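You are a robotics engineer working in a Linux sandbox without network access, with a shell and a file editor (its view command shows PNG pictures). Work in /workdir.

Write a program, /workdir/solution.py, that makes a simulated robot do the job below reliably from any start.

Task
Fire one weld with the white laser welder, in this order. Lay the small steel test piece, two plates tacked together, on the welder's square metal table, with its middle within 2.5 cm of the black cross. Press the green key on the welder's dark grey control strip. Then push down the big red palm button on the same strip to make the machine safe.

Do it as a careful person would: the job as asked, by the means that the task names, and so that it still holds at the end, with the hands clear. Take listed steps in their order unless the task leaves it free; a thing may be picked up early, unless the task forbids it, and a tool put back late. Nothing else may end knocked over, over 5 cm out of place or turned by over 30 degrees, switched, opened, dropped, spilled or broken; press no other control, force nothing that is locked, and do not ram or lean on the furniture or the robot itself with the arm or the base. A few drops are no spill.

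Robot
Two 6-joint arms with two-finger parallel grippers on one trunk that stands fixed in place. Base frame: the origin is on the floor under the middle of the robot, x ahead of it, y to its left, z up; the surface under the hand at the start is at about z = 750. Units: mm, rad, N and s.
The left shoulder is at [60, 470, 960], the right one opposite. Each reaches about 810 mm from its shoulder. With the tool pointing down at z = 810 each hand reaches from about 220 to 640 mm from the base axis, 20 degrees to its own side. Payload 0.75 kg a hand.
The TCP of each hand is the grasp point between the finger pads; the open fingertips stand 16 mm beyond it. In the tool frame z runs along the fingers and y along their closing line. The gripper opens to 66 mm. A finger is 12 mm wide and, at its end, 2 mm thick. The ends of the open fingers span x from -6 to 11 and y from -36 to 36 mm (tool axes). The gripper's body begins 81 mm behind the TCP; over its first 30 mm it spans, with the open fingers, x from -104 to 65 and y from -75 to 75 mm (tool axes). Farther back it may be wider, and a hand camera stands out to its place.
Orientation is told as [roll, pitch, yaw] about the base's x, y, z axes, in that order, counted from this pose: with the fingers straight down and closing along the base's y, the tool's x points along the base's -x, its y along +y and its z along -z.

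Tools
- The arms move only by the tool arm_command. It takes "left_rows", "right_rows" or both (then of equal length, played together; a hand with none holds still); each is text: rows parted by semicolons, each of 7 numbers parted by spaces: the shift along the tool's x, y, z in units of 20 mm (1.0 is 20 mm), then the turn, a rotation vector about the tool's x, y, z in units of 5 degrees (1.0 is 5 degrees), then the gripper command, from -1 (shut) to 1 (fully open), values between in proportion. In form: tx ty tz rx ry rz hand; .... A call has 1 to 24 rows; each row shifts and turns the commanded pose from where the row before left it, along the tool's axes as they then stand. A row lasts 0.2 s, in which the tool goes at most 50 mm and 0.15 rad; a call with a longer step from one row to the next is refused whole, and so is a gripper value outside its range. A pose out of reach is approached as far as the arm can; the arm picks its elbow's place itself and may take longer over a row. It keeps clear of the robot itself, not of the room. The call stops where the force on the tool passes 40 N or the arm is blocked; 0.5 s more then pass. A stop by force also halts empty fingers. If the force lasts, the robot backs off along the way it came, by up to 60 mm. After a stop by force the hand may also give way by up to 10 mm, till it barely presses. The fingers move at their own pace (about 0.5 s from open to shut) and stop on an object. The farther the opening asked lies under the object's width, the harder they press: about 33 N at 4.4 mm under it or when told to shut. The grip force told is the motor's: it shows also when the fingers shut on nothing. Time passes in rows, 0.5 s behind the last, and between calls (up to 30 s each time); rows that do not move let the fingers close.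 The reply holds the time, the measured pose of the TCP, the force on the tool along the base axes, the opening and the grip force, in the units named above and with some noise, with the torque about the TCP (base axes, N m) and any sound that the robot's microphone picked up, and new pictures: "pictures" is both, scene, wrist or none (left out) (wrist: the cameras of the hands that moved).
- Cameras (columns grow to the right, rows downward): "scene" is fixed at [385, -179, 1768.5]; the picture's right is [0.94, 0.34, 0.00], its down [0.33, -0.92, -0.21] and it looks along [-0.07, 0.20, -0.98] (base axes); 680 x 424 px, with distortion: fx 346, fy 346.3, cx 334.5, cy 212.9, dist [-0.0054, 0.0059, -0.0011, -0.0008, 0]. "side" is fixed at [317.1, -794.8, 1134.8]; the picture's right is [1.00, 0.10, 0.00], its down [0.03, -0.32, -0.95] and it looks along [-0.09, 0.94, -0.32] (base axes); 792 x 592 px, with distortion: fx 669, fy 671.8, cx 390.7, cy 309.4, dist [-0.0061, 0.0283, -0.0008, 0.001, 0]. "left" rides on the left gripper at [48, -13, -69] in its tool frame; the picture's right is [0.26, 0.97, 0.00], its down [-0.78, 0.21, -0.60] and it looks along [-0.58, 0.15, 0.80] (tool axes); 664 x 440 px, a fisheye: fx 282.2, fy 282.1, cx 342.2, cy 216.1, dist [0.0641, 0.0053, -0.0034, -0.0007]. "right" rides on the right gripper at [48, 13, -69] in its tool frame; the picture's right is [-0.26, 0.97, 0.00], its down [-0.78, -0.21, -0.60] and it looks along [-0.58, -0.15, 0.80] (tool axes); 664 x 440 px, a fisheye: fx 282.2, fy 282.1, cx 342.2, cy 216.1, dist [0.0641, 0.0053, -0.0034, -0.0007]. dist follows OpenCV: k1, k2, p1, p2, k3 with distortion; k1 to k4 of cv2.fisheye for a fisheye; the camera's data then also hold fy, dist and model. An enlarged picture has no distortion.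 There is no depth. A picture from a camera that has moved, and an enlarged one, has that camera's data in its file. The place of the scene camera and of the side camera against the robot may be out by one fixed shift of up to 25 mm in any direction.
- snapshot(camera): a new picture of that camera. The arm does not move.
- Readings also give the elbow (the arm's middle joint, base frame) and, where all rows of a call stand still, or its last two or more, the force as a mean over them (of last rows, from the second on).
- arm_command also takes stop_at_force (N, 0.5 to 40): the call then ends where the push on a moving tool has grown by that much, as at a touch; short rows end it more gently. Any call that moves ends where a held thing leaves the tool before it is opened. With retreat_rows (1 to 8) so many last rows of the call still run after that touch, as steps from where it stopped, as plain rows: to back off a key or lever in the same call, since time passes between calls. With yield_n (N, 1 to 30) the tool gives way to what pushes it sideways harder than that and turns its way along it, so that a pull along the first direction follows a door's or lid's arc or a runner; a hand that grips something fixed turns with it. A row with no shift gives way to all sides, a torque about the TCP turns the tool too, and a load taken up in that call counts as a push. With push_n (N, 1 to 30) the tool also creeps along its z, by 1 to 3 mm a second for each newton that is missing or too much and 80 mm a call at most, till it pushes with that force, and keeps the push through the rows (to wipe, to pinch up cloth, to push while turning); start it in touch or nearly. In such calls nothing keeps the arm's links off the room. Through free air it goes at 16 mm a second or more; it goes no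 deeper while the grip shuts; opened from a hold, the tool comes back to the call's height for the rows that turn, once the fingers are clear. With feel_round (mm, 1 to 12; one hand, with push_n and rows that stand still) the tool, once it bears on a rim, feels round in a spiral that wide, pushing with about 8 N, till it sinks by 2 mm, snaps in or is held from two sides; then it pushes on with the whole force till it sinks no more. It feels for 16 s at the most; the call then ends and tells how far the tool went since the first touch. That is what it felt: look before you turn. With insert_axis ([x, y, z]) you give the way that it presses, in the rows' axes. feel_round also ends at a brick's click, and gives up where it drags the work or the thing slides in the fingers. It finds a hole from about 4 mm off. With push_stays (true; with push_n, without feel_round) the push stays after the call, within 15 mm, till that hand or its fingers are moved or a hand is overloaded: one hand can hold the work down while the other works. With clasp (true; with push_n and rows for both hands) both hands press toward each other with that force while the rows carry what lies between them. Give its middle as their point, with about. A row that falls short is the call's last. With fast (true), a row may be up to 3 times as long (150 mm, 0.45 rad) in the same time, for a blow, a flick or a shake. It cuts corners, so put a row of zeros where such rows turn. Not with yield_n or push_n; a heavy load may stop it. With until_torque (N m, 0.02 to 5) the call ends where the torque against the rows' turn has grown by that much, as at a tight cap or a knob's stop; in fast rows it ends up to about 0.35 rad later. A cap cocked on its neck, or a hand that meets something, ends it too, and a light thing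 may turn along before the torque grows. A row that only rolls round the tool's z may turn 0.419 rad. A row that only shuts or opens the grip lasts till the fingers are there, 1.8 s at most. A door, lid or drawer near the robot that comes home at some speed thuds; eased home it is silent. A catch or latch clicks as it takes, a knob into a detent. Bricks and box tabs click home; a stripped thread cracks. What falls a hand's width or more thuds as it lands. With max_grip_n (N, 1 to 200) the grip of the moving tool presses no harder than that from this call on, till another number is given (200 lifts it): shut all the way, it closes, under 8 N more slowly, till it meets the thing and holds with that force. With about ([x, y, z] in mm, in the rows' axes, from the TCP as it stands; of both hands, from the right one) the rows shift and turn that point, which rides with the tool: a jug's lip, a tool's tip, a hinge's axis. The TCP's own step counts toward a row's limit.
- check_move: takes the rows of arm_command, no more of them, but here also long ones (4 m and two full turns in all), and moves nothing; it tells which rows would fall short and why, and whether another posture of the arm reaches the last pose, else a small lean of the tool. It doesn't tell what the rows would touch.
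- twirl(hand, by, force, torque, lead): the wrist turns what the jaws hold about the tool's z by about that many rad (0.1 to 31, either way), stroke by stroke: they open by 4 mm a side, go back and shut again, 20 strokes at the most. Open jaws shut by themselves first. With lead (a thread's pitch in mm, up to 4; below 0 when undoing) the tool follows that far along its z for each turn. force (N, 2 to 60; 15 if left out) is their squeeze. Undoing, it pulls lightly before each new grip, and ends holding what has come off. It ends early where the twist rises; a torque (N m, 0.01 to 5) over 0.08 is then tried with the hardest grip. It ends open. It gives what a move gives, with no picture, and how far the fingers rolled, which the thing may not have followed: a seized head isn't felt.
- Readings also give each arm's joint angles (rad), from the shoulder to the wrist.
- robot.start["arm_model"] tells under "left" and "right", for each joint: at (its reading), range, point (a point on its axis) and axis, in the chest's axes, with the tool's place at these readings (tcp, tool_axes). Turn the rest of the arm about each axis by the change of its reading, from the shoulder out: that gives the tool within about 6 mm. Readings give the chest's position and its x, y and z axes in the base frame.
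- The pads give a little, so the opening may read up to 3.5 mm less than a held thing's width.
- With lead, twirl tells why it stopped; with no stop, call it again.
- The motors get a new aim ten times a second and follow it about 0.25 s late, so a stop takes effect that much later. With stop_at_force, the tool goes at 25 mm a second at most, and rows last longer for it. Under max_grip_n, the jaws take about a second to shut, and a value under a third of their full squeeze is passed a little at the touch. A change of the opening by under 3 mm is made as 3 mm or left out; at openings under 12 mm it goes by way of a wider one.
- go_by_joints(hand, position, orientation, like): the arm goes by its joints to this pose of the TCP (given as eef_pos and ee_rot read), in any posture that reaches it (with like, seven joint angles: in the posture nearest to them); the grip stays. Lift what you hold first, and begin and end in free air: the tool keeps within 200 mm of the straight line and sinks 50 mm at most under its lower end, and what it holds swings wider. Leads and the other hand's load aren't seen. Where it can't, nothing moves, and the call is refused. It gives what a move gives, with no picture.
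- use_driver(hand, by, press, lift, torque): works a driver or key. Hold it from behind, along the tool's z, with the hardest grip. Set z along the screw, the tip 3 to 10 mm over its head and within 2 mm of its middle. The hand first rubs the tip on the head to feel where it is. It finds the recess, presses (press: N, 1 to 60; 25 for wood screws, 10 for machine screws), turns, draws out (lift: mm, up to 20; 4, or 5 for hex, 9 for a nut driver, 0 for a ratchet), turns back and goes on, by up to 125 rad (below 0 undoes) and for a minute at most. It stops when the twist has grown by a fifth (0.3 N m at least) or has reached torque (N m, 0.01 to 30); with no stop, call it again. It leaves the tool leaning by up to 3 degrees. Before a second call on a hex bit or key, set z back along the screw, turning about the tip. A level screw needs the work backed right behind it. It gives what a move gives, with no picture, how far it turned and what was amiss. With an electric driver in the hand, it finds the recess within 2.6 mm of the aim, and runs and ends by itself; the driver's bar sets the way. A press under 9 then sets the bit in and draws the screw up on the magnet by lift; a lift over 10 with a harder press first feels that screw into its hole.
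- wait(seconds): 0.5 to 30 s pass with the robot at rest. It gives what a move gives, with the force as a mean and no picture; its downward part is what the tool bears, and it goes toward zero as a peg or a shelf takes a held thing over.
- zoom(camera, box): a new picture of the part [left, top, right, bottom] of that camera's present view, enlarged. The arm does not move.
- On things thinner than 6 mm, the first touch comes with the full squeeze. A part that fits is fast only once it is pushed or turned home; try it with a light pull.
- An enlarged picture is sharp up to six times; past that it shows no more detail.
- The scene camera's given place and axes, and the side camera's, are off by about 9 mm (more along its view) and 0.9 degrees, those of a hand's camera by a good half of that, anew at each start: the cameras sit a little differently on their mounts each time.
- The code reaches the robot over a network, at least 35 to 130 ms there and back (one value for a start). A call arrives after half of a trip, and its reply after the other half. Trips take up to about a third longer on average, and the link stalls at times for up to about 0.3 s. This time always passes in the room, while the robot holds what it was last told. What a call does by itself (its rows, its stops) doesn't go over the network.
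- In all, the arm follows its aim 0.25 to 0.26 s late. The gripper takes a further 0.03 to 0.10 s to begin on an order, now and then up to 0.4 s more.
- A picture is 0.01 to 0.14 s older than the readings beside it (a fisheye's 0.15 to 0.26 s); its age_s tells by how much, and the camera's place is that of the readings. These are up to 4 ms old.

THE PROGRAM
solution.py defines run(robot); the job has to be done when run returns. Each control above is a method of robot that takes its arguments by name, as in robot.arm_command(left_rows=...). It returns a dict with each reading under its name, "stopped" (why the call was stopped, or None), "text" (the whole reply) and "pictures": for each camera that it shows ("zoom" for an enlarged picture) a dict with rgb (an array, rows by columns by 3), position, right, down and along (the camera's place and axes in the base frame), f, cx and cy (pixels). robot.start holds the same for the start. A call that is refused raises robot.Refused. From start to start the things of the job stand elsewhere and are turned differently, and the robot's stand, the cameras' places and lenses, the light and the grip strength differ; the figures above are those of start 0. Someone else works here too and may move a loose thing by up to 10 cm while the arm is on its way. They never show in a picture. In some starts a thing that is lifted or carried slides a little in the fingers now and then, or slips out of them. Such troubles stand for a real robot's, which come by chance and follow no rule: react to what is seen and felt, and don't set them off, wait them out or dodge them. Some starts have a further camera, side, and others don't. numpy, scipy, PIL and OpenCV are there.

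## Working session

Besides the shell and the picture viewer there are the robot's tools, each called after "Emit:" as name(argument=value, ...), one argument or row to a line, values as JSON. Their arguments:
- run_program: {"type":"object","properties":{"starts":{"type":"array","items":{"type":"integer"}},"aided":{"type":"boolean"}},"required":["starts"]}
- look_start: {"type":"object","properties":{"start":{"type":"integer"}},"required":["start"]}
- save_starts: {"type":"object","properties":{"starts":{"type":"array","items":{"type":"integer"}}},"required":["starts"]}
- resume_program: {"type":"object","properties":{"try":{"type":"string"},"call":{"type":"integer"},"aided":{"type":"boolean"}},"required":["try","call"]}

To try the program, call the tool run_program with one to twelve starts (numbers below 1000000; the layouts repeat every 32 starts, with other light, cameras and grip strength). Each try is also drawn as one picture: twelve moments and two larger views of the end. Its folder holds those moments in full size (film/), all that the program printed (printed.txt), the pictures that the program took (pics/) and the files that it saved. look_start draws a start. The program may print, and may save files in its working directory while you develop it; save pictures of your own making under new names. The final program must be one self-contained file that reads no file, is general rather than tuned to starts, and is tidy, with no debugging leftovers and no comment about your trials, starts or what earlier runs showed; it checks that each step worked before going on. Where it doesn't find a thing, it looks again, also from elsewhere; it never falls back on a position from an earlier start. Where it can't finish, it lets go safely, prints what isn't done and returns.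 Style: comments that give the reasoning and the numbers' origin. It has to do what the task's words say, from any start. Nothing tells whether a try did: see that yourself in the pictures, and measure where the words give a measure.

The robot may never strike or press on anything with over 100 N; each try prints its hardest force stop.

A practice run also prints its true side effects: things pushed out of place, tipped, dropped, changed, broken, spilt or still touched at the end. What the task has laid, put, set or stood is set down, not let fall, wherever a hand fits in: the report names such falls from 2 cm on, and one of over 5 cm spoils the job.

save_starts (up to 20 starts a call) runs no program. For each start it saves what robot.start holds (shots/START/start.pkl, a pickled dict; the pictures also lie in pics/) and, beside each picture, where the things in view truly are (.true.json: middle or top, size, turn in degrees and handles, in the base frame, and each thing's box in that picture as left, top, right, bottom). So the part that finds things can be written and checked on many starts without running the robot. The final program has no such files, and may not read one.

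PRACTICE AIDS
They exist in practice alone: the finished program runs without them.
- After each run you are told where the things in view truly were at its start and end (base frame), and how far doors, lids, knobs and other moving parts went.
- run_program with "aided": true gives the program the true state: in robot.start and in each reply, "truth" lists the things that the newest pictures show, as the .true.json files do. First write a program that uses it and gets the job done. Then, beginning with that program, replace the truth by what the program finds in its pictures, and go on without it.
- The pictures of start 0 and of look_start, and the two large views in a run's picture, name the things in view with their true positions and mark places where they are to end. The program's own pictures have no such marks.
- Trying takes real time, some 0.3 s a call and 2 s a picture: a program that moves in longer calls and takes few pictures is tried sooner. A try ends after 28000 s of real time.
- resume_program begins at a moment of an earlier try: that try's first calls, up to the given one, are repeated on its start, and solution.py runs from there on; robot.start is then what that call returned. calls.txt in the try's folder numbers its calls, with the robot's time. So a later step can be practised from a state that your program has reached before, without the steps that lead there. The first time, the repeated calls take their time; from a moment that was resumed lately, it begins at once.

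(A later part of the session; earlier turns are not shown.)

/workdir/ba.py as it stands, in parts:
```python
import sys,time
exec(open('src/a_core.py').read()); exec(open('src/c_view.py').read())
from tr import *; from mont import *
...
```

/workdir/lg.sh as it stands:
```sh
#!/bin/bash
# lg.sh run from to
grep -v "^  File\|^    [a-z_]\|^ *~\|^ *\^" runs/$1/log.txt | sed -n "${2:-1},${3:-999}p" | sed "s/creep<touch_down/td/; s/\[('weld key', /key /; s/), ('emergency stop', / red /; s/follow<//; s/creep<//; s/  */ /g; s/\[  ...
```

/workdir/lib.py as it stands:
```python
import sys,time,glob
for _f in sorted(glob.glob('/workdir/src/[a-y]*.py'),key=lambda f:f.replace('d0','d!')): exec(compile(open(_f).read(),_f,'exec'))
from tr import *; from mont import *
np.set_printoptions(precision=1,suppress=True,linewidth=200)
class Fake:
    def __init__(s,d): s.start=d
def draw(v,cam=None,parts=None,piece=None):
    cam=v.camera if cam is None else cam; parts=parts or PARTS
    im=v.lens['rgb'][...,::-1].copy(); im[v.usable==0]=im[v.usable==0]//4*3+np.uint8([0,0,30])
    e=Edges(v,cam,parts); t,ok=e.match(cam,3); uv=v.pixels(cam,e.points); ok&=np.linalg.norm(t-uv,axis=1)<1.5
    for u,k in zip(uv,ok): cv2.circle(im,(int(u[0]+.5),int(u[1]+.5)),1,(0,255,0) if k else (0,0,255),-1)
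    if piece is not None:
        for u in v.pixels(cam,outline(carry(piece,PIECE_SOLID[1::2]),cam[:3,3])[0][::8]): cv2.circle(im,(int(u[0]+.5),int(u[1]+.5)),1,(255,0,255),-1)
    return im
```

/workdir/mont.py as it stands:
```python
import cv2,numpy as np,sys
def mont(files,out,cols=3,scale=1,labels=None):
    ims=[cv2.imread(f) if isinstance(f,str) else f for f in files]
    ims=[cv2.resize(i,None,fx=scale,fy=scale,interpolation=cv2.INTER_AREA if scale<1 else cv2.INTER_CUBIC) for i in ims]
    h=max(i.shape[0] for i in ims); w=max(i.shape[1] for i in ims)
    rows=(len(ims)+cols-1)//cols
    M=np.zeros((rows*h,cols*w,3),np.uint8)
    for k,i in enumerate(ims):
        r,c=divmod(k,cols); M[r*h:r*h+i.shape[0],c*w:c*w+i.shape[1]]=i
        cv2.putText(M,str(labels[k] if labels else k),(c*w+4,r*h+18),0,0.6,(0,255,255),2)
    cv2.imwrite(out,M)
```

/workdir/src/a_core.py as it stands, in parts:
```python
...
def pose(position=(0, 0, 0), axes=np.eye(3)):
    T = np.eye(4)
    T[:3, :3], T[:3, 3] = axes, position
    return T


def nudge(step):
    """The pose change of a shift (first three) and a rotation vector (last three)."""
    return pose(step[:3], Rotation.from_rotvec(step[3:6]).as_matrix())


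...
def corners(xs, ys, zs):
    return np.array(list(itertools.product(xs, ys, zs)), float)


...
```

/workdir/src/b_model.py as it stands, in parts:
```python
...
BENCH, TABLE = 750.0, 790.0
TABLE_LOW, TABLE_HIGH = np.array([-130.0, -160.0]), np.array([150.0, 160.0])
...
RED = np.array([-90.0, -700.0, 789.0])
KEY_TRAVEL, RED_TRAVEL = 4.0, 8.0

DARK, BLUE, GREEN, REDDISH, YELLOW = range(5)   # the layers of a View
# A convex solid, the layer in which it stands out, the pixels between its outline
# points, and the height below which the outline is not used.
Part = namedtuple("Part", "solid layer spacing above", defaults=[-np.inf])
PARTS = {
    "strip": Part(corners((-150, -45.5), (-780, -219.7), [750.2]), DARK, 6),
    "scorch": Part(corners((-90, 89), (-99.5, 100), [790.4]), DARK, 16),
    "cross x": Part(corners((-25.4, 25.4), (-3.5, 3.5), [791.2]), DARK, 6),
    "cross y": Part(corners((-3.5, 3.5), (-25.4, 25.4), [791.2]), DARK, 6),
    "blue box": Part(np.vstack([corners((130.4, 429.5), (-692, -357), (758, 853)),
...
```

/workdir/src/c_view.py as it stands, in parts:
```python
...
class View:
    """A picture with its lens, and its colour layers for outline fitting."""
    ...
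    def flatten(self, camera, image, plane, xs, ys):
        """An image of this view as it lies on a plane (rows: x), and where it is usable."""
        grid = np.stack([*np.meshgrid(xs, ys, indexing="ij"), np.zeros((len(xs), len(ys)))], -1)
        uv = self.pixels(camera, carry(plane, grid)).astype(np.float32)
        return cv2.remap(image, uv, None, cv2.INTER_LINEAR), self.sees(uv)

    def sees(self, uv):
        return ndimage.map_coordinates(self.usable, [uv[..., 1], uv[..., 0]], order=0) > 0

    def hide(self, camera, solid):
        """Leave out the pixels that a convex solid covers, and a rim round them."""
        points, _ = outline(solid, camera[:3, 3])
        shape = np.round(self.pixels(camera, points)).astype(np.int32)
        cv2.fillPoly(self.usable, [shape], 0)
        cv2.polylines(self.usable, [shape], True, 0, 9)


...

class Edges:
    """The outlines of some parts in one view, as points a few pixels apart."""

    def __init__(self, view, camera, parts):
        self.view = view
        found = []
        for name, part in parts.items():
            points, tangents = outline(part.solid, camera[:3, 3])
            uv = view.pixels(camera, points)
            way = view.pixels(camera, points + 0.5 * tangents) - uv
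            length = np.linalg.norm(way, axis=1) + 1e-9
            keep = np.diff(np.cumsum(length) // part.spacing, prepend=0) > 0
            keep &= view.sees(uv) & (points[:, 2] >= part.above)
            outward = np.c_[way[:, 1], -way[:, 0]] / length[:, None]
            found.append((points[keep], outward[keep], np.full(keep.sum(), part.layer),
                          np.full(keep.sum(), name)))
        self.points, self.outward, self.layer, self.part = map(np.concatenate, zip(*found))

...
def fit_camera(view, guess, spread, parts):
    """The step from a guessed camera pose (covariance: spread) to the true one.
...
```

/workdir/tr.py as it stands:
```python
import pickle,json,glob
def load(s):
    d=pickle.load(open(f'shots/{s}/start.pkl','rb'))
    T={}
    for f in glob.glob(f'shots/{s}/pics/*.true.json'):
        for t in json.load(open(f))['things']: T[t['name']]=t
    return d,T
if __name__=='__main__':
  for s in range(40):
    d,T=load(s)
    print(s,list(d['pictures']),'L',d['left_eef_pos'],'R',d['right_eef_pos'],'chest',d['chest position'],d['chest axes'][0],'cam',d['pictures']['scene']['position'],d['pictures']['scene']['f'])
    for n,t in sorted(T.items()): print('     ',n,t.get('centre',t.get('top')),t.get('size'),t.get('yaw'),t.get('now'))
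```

```bash
cd /workdir && ./lg.sh 009_start11 | grep "PLAN\|touch\|width"; ./lg.sh 009_start7 | grep "PLAN\|touch\|width"; ./lg.sh 009_start7 | grep -v "TRUTH" | tail -42; ls runs/009_start7/pics | grep png | tr '\n' ' '; python3 - <<'E'
from mont import *
import glob
fs=sorted(glob.glob('runs/009_start7/pics/*side.png'))
L=sorted(glob.glob('runs/009_start7/look*.jpg'))
ims=[cv2.resize(cv2.imread(f)[60:590],(664,440)) for f in [fs[i] for i in (-9,-8,-7,-3,-1)]]+[cv2.imread(L[i]) for i in (-10,-6,-2,-1)]
mont(ims,'v/m.png',3,.7)
E
```

```text
 PLAN lean -32.0 z [-0. -0.5 -0.8] off 18.0 spin 30.0 via [-120. 0.] el 0.85 [9. 7.]
touch 3.7
width 49.6
width 49.6
touch 2.4
 PLAN lean -24.0 z [0. -0.4 -0.9] off 0.0 spin 30.0 via [-60. -0.] el 1.60 [22. 8.]
touch 1.1
width 50.0
width 50.0
touch 0.8
42 t 84.4 r travel [-90. -422.2 828.2] lead [5 -8 0 -1 -4 7] F [2.7, 2.7, 5.1] w 0.0 
 LOOK 13 True 275 0.97 [-1.8 -0.7 -0.3] [-0. 0.2 -0.1] [-92.2 -423. 827.2]
44 t 87.7 r glide [-91.1 -421.8 779.8] lead [4 -4 -2 -4 -5 5] F [1.9, 2.5, 5.8] w 0.0 
45 t 88.7 r trim [-89.6 -420.6 778.2] lead [3 -6 -13 1 -2 2] F [-9.5, -13.6, 4.0] w 0.0 
 LOOK 14 True 214 0.97 [-0.3 -0.1 -0.3] [0. -0.1 -0. ] [-89.8 -420.7 777.9]
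47 t 91.5 r press [-89.7 -420.5 771.6] lead [-2 -7 -9 5 -8 -1] F [-9.3, -11.1, 4.1] w 0.0 
48 t 92.5 r press [-90.5 -419.7 766. ] lead [-2 -8 2 0 -6 -2] F [1.9, 3.9, 5.5] w 0.0 
49 t 93.4 r press [-91. -420.4 762.3] lead [2 -5 -4 -5 1 1] F [2.3, 2.8, 4.8] w 0.0 
50 t 94.4 r press [-90.9 -420.5 760.8] lead [3 -1 -8 -6 5 2] F [2.3, 3.2, 5.7] w 0.0 
51 t 95.3 r press [-91.4 -421. 758. ] lead [2 -3 -5 -5 -5 1] F [-5.1, -7.2, 6.1] w 0.0 heard: click
['right_grip_force', 'right_joint angles', 'right_elbow', "right joints allow a turn about the tool's z of", 'chest position', 'chest axes', 'heard', 
53 t 97.4 r glide [-90.5 -420.8 826.5] lead [3 -45 -16 -2 5 4] F [0.0, -1.3, -8.2] w 0.0 
55 t 99.5 r press<run [-90.5 -420.8 826.5] lead [3 -45 -16 -2 5 4] F [-0.7, -0.8, -8.8] w 0.0 
57 t 101.6 r press<run [-90.5 -420.8 826.5] lead [3 -45 -16 -2 5 4] F [-0.2, -0.4, -9.2] w 0.0 
59 t 103.7 r press<run [-90.5 -420.8 826.5] lead [3 -45 -16 -2 5 4] F [1.1, -0.9, -7.6] w 0.0 
61 t 105.8 r press<run [-90.5 -420.8 826.5] lead [3 -45 -16 -2 5 4] F [0.4, 0.0, -8.8] w 0.0 
63 t 107.9 r press<run [-90.5 -420.8 826.5] lead [3 -45 -16 -2 5 4] F [-0.6, -0.4, -8.6] w 0.0 
65 t 110.0 r press<run [-90.5 -420.8 826.5] lead [3 -45 -16 -2 5 4] F [-1.4, -0.8, -8.3] w 0.0 
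 LOOK 15 True 272 0.97 [0.2 0. 0.3] [0. 0. 0.1] [-90.3 -420.8 826.8]
67 t 115.5 r travel [-28.3 -480.3 936.9] lead [0 -44 -15 0 10 3] F [-0.5, 0.9, -7.0] w 0.0 
 LOOK 16 True 160 1.00 [-0.2 0.4 0.1] [0. -0.1 0.1] [-28.5 -479.9 937. ]
69 t 118.6 r set_grip<press [-28.5 -479.9 937. ] lead [0 -44 -15 0 10 3] F [1.0, 2.0, -7.0] w 0.0 
70 t 120.3 r travel [-29. -480.1 937.9] lead [3 -42 -15 2 8 1] F [-1.1, -0.3, -7.6] w 0.0 
 LOOK 17 True 160 0.99 [0. 0.1 -0.1] [-0. 0. -0.] [-29. -480. 937.8]
72 t 126.7 r travel [-91.5 -699.6 856. ] lead [-6 -35 0 4 0 3] F [12.4, 5.7, -3.3] w 0.0 
 LOOK 18 True 254 0.95 [0.1 -0.1 -0.2] [0. -0. -0.1] [-91.5 -699.8 855.8]
74 t 130.4 r glide [-90.9 -699.6 808.1] lead [-5 -3 -3 3 6 -3] F [2.3, 2.6, 6.9] w 0.0 
 LOOK 19 True 231 0.95 [0. -0.2 -0.2] [0.1 0.1 0. ] [-90.9 -699.8 807.9]
76 t 133.2 r press [-90.5 -700.1 800.9] lead [-6 -3 1 6 0 -9] F [2.4, 1.3, 5.8] w 0.0 
77 t 134.1 r press [-90.7 -700.8 795.7] lead [-2 -6 2 -2 -3 3] F [-0.7, 1.9, 6.1] w 0.0 
78 t 135.1 r press [-89.8 -699.8 793. ] lead [3 -6 5 -5 -5 6] F [2.2, -0.5, 6.2] w 0.0 
79 t 136.1 r press [-90.2 -699.9 789.7] lead [4 -7 6 -8 -5 9] F [2.9, 0.2, 6.4] w 0.0 
80 t 137.0 r press [-90.8 -699.8 787.5] lead [3 0 0 -7 1 7] F [4.4, 0.8, 8.9] w 0.0 
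81 t 137.9 r press [-91.1 -700.1 784.6] lead [3 -2 2 -6 -1 6] F [2.5, -0.9, 7.0] w 0.0 
82 t 138.9 r press [-91.6 -700. 781.9] lead [2 -4 2 -7 -2 6] F [2.9, -0.3, 5.4] w 0.0 heard: click
['right_grip_force', 'right_joint angles', 'right_elbow', "right joints allow a turn about the tool's z of", 'chest position', 'chest axes', 'heard', 
84 t 141.1 r glide [-89.4 -698.5 858.3] lead [-2 -33 -7 -6 -1 5] F [-1.1, 1.2, -8.1] w 0.0 
86 t 143.2 r press<run [-89.4 -698.5 858.3] lead [-2 -32 -7 -8 -1 7] F [-1.5, 1.3, -8.6] w 0.0 
 LOOK 20 True 254 0.88 [0.2 -0.1 0.3] [-0.1 -0. -0.1] [-89.2 -698.5 858.7]
88 t 150.1 r travel [-28.5 -480.5 938.9] lead [5 -7 -12 -2 5 2] F [-12.3, -12.4, -4.6] w 0.0 
 LOOK 21 True 159 1.00 [-0.4 0. -0.1] [-0. -0.1 0.1] [-29. -480.5 938.8]
90 t 156.5 r travel [-111.2 -670.5 916.9] lead [-3 -32 1 3 -4 -1] F [11.7, 6.5, 1.2] w 0.0 
000_left.png 000_right.png 000_scene.png 000_side.png 004_right.png 008_left.png 011_left.png 022_left.png 024_left.png 028_left.png 032_left.png 044_left.png 048_left.png 052_right.png 055_right.png 059_right.png 066_side.png 068_side.png 071_side.png 073_side.png 075_side.png 078_side.png 080_side.png 082_right.png 085_right.png 088_right.png 091_right.png 093_right.png 102_side.png 104_side.png 107_right.png 109_right.png 
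```

View /workdir/v/m.png

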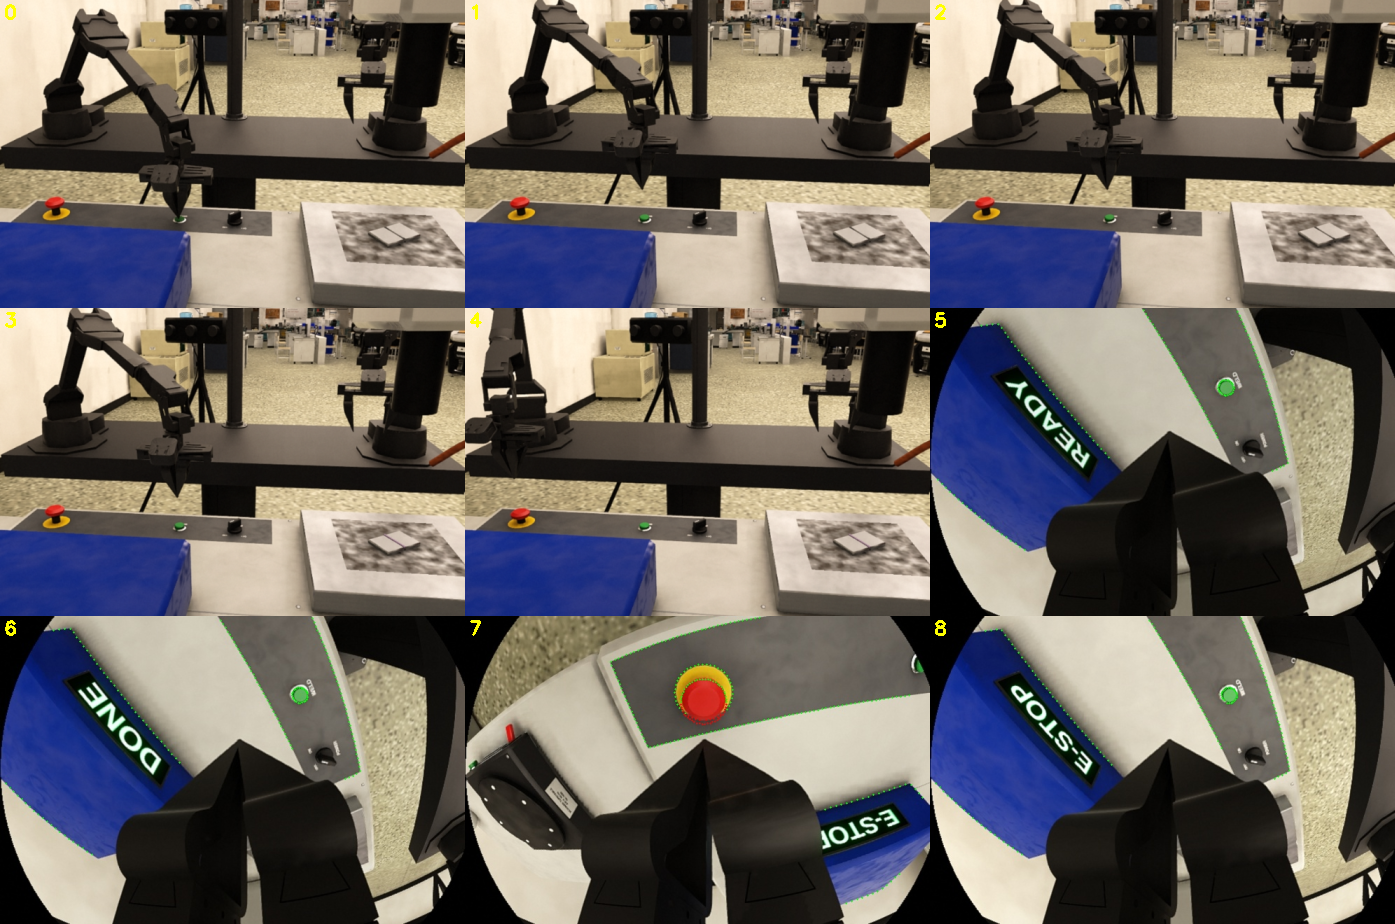

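```bash
cd /workdir && export OMP_NUM_THREADS=1; python3 - <<'E'
from lib import *
fs=sorted(glob.glob('runs/009_start11/pics/*side.png'))
ims=[cv2.resize(cv2.imread(f),(440,330)) for f in fs[1:7]]
V=pickle.load(open('runs/009_start7/views.pkl','rb'))
P=pose((130.4,-525,805),np.array([[0,0,-1],[0,-1,0],[-1,0,0]]).T)
for k in (12,16,21):
    v=View(V[k][0]); f,u=v.flatten(V[k][1],v.lens['rgb'][...,::-1].copy(),P,np.arange(-60,60,.5),np.arange(-110,110,.5)); ims.append(f)
mont(ims,'v/m.png',3)
E
```

```text
(no output)
```

View /workdir/v/m.png

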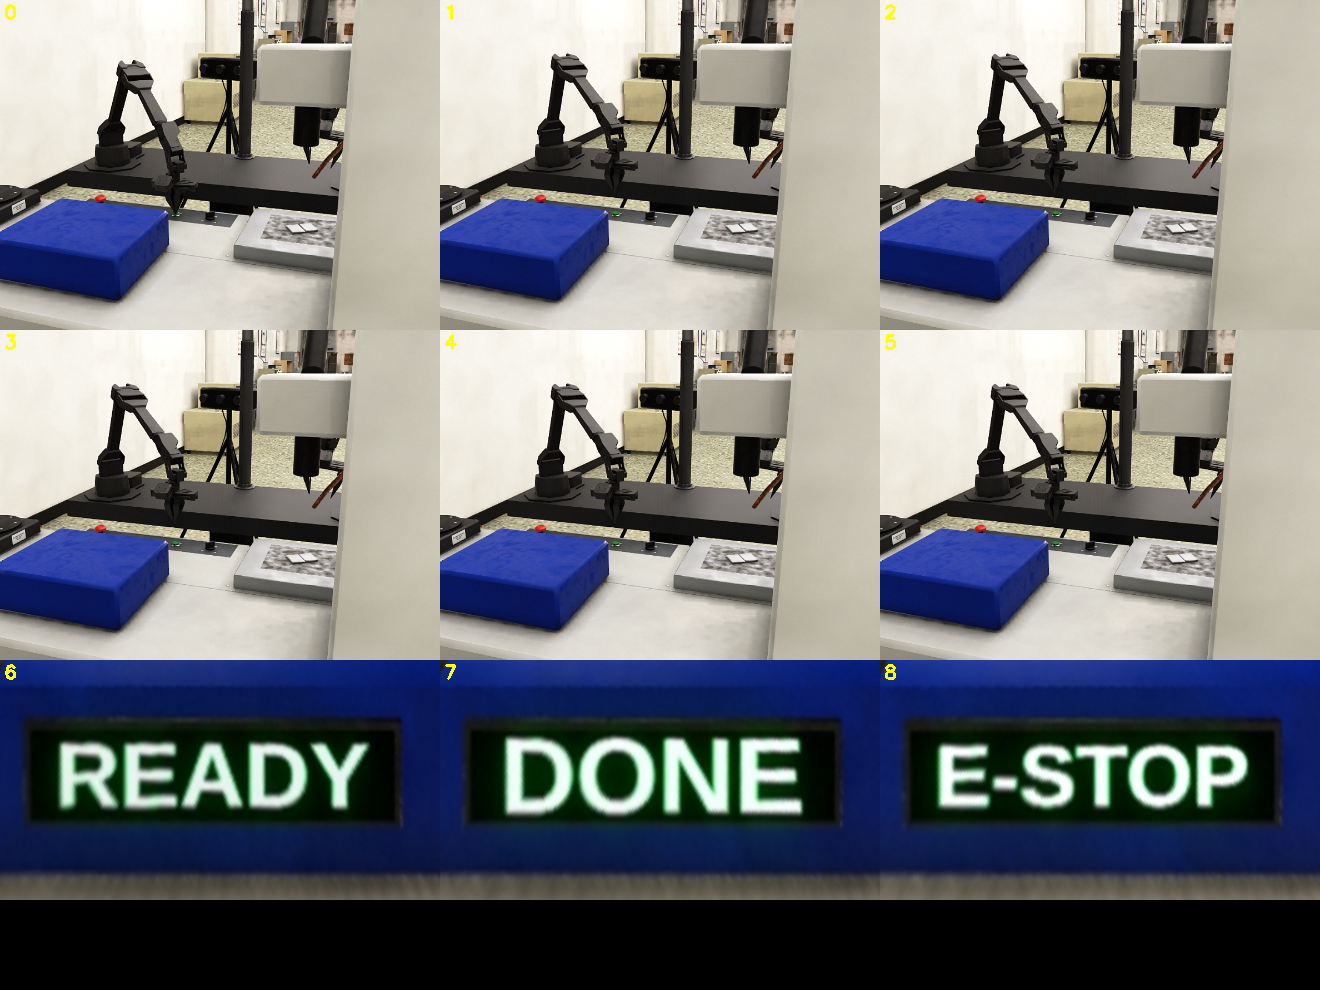

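```bash
cd /workdir && export OMP_NUM_THREADS=1; cat > src/d1_display.py <<'E'
# ------------------------------------------------------------------ the display
def read_display(view):
    """The word on the welder's display, or None if it is none of the known ones."""
    def shape(image):
        rows, columns = np.nonzero(image > 0.5 * image.max())
        word = image[rows.min():rows.max() + 1, columns.min():columns.max() + 1]
        word = cv2.resize(word.astype(np.float32), (96, 20), interpolation=cv2.INTER_AREA)
        return cv2.GaussianBlur(word, (0, 0), 1).ravel()

    # The letters are the only thing with red in it, on black inside a blue face.
    seen, _ = view.flatten(view.camera, view.lens["rgb"][..., 0] + 1.0, DISPLAY,
                           np.arange(-27, 27, 0.5), np.arange(-92, 92, 0.5))
    likeness = {None: 0.4}
    for word in WORDS:
        drawn = cv2.putText(np.zeros((100, 400), np.uint8), word, (10, 70),
                            cv2.FONT_HERSHEY_SIMPLEX, 2, 255, 7)
        likeness[word] = np.corrcoef(shape(seen), shape(drawn))[0, 1]
    print({k:round(float(v),2) for k,v in likeness.items()})
    return max(likeness, key=likeness.get)


E
python3 - <<'E'
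s=open('src/b_model.py').read()
s=s.replace("KEY_TRAVEL, RED_TRAVEL = 4.0, 8.0\n",'''KEY_TRAVEL, RED_TRAVEL = 4.0, 8.0
DISPLAY = pose((127, -524, 805), np.array([[0, 0, -1], [0, -1, 0], [-1, 0, 0]]))   # x runs down
WORDS = ("NO WORK", "READY", "WELDING", "DONE", "E-STOP")
''')
s=s.replace('''    "scorch":''','''    "table": Part(corners(*zip(TABLE_LOW, TABLE_HIGH), (BENCH, TABLE)), DARK, 12),
    "scorch":''')
open('src/b_model.py','w').write(s)
s=open('src/c_view.py').read()
s=s.replace('''            keep &= view.sees(uv) & (points[:, 2] >= part.above)
''','''            keep &= view.sees(uv) & (points[:, 2] >= part.above)
            if name != "table" and "table" in parts:
                keep &= ~behind_table(points, camera[:3, 3])
''')
s=s.replace('''class Edges:''','''def behind_table(points, eye):
    rise = (TABLE - points[:, 2:]) / np.maximum(eye[2] - points[:, 2:], 1)
    crossing = (points + rise * (eye - points))[:, :2]
    return ((rise > 0) & (TABLE_LOW - 3 < crossing) & (crossing < TABLE_HIGH + 3)).all(1)


class Edges:''')
open('src/c_view.py','w').write(s)
E
cat > t5.py <<'E'
from lib import *
print(cv2.__version__)
V=pickle.load(open('runs/009_start7/views.pkl','rb'))
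for k in (12,16,21):
    v=View(V[k][0]); v.camera=V[k][1]; print(read_display(v))
ims=[]
for r,ks in (('007_start9',(9,10,11)),('009_start7',(9,10,11)),('009_start11',(9,10,11))):
    V=pickle.load(open(f'runs/{r}/views.pkl','rb'))
    for k in ks:
        v=View(V[k][0]); v.usable=V[k][2]; v.hide(V[k][1],corners((-50,50),(-50,50),(790,825 if k==9 else 800)))
        f=fit_camera(v,V[k][1],np.diag([5]*3+[.02]*3)**2,PARTS); print(r,k,f.step[:3],{str(a):(int(b[0]),round(float(b[1]),1)) for a,b in f.shown.items()}); ims.append(draw(v,V[k][1]@nudge(f.step)))
mont(ims,'v/m.png',3,.75)
E
python3 t5.py
```

```text
4.12.0
{None: 0.4, 'NO WORK': 0.1, 'READY': 0.82, 'WELDING': 0.04, 'DONE': -0.02, 'E-STOP': -0.08}
READY
{None: 0.4, 'NO WORK': -0.04, 'READY': -0.01, 'WELDING': -0.04, 'DONE': 0.9, 'E-STOP': 0.23}
DONE
{None: 0.4, 'NO WORK': -0.21, 'READY': 0.14, 'WELDING': -0.11, 'DONE': 0.14, 'E-STOP': 0.37}
None
007_start9 9 [0.2 2.1 1.9] {'strip': (2, 1.0), 'table': (15, 0.6), 'key': (9, 1.0), 'scorch': (23, 0.0), 'blue box': (14, 0.7)}
007_start9 10 [-0.6  0.2  0. ] {'strip': (11, 1.0), 'table': (37, 0.9), 'scorch': (36, 0.3), 'blue box': (25, 0.9)}
007_start9 11 [-0.4 -1.5 -1.2] {'table': (43, 0.9), 'scorch': (30, 0.3), 'blue box': (1, 0.0)}
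009_start7 9 [-0.5 -0.2 -0.2] {'strip': (24, 1.0), 'table': (36, 0.3), 'scorch': (38, 0.8)}
009_start7 10 [-0.9 -0.3 -0.9] {'strip': (3, 0.7), 'table': (46, 0.4), 'scorch': (39, 0.7)}
009_start7 11 [-2.8 -1.1 -4.4] {'table': (41, 1.0), 'scorch': (29, 0.3), 'blue box': (13, 0.9)}
009_start11 9 [-0.2  2.7 -0.3] {'strip': (11, 0.9), 'table': (53, 0.4), 'scorch': (42, 0.6)}
009_start11 10 [-0.8  2.1  0.6] {'strip': (6, 1.0), 'table': (45, 0.5), 'scorch': (45, 0.6)}
009_start11 11 [ 0.1  0.4 -0.9] {'strip': (37, 1.0), 'table': (50, 1.0), 'key': (14, 1.0), 'scorch': (24, 0.4)}
```

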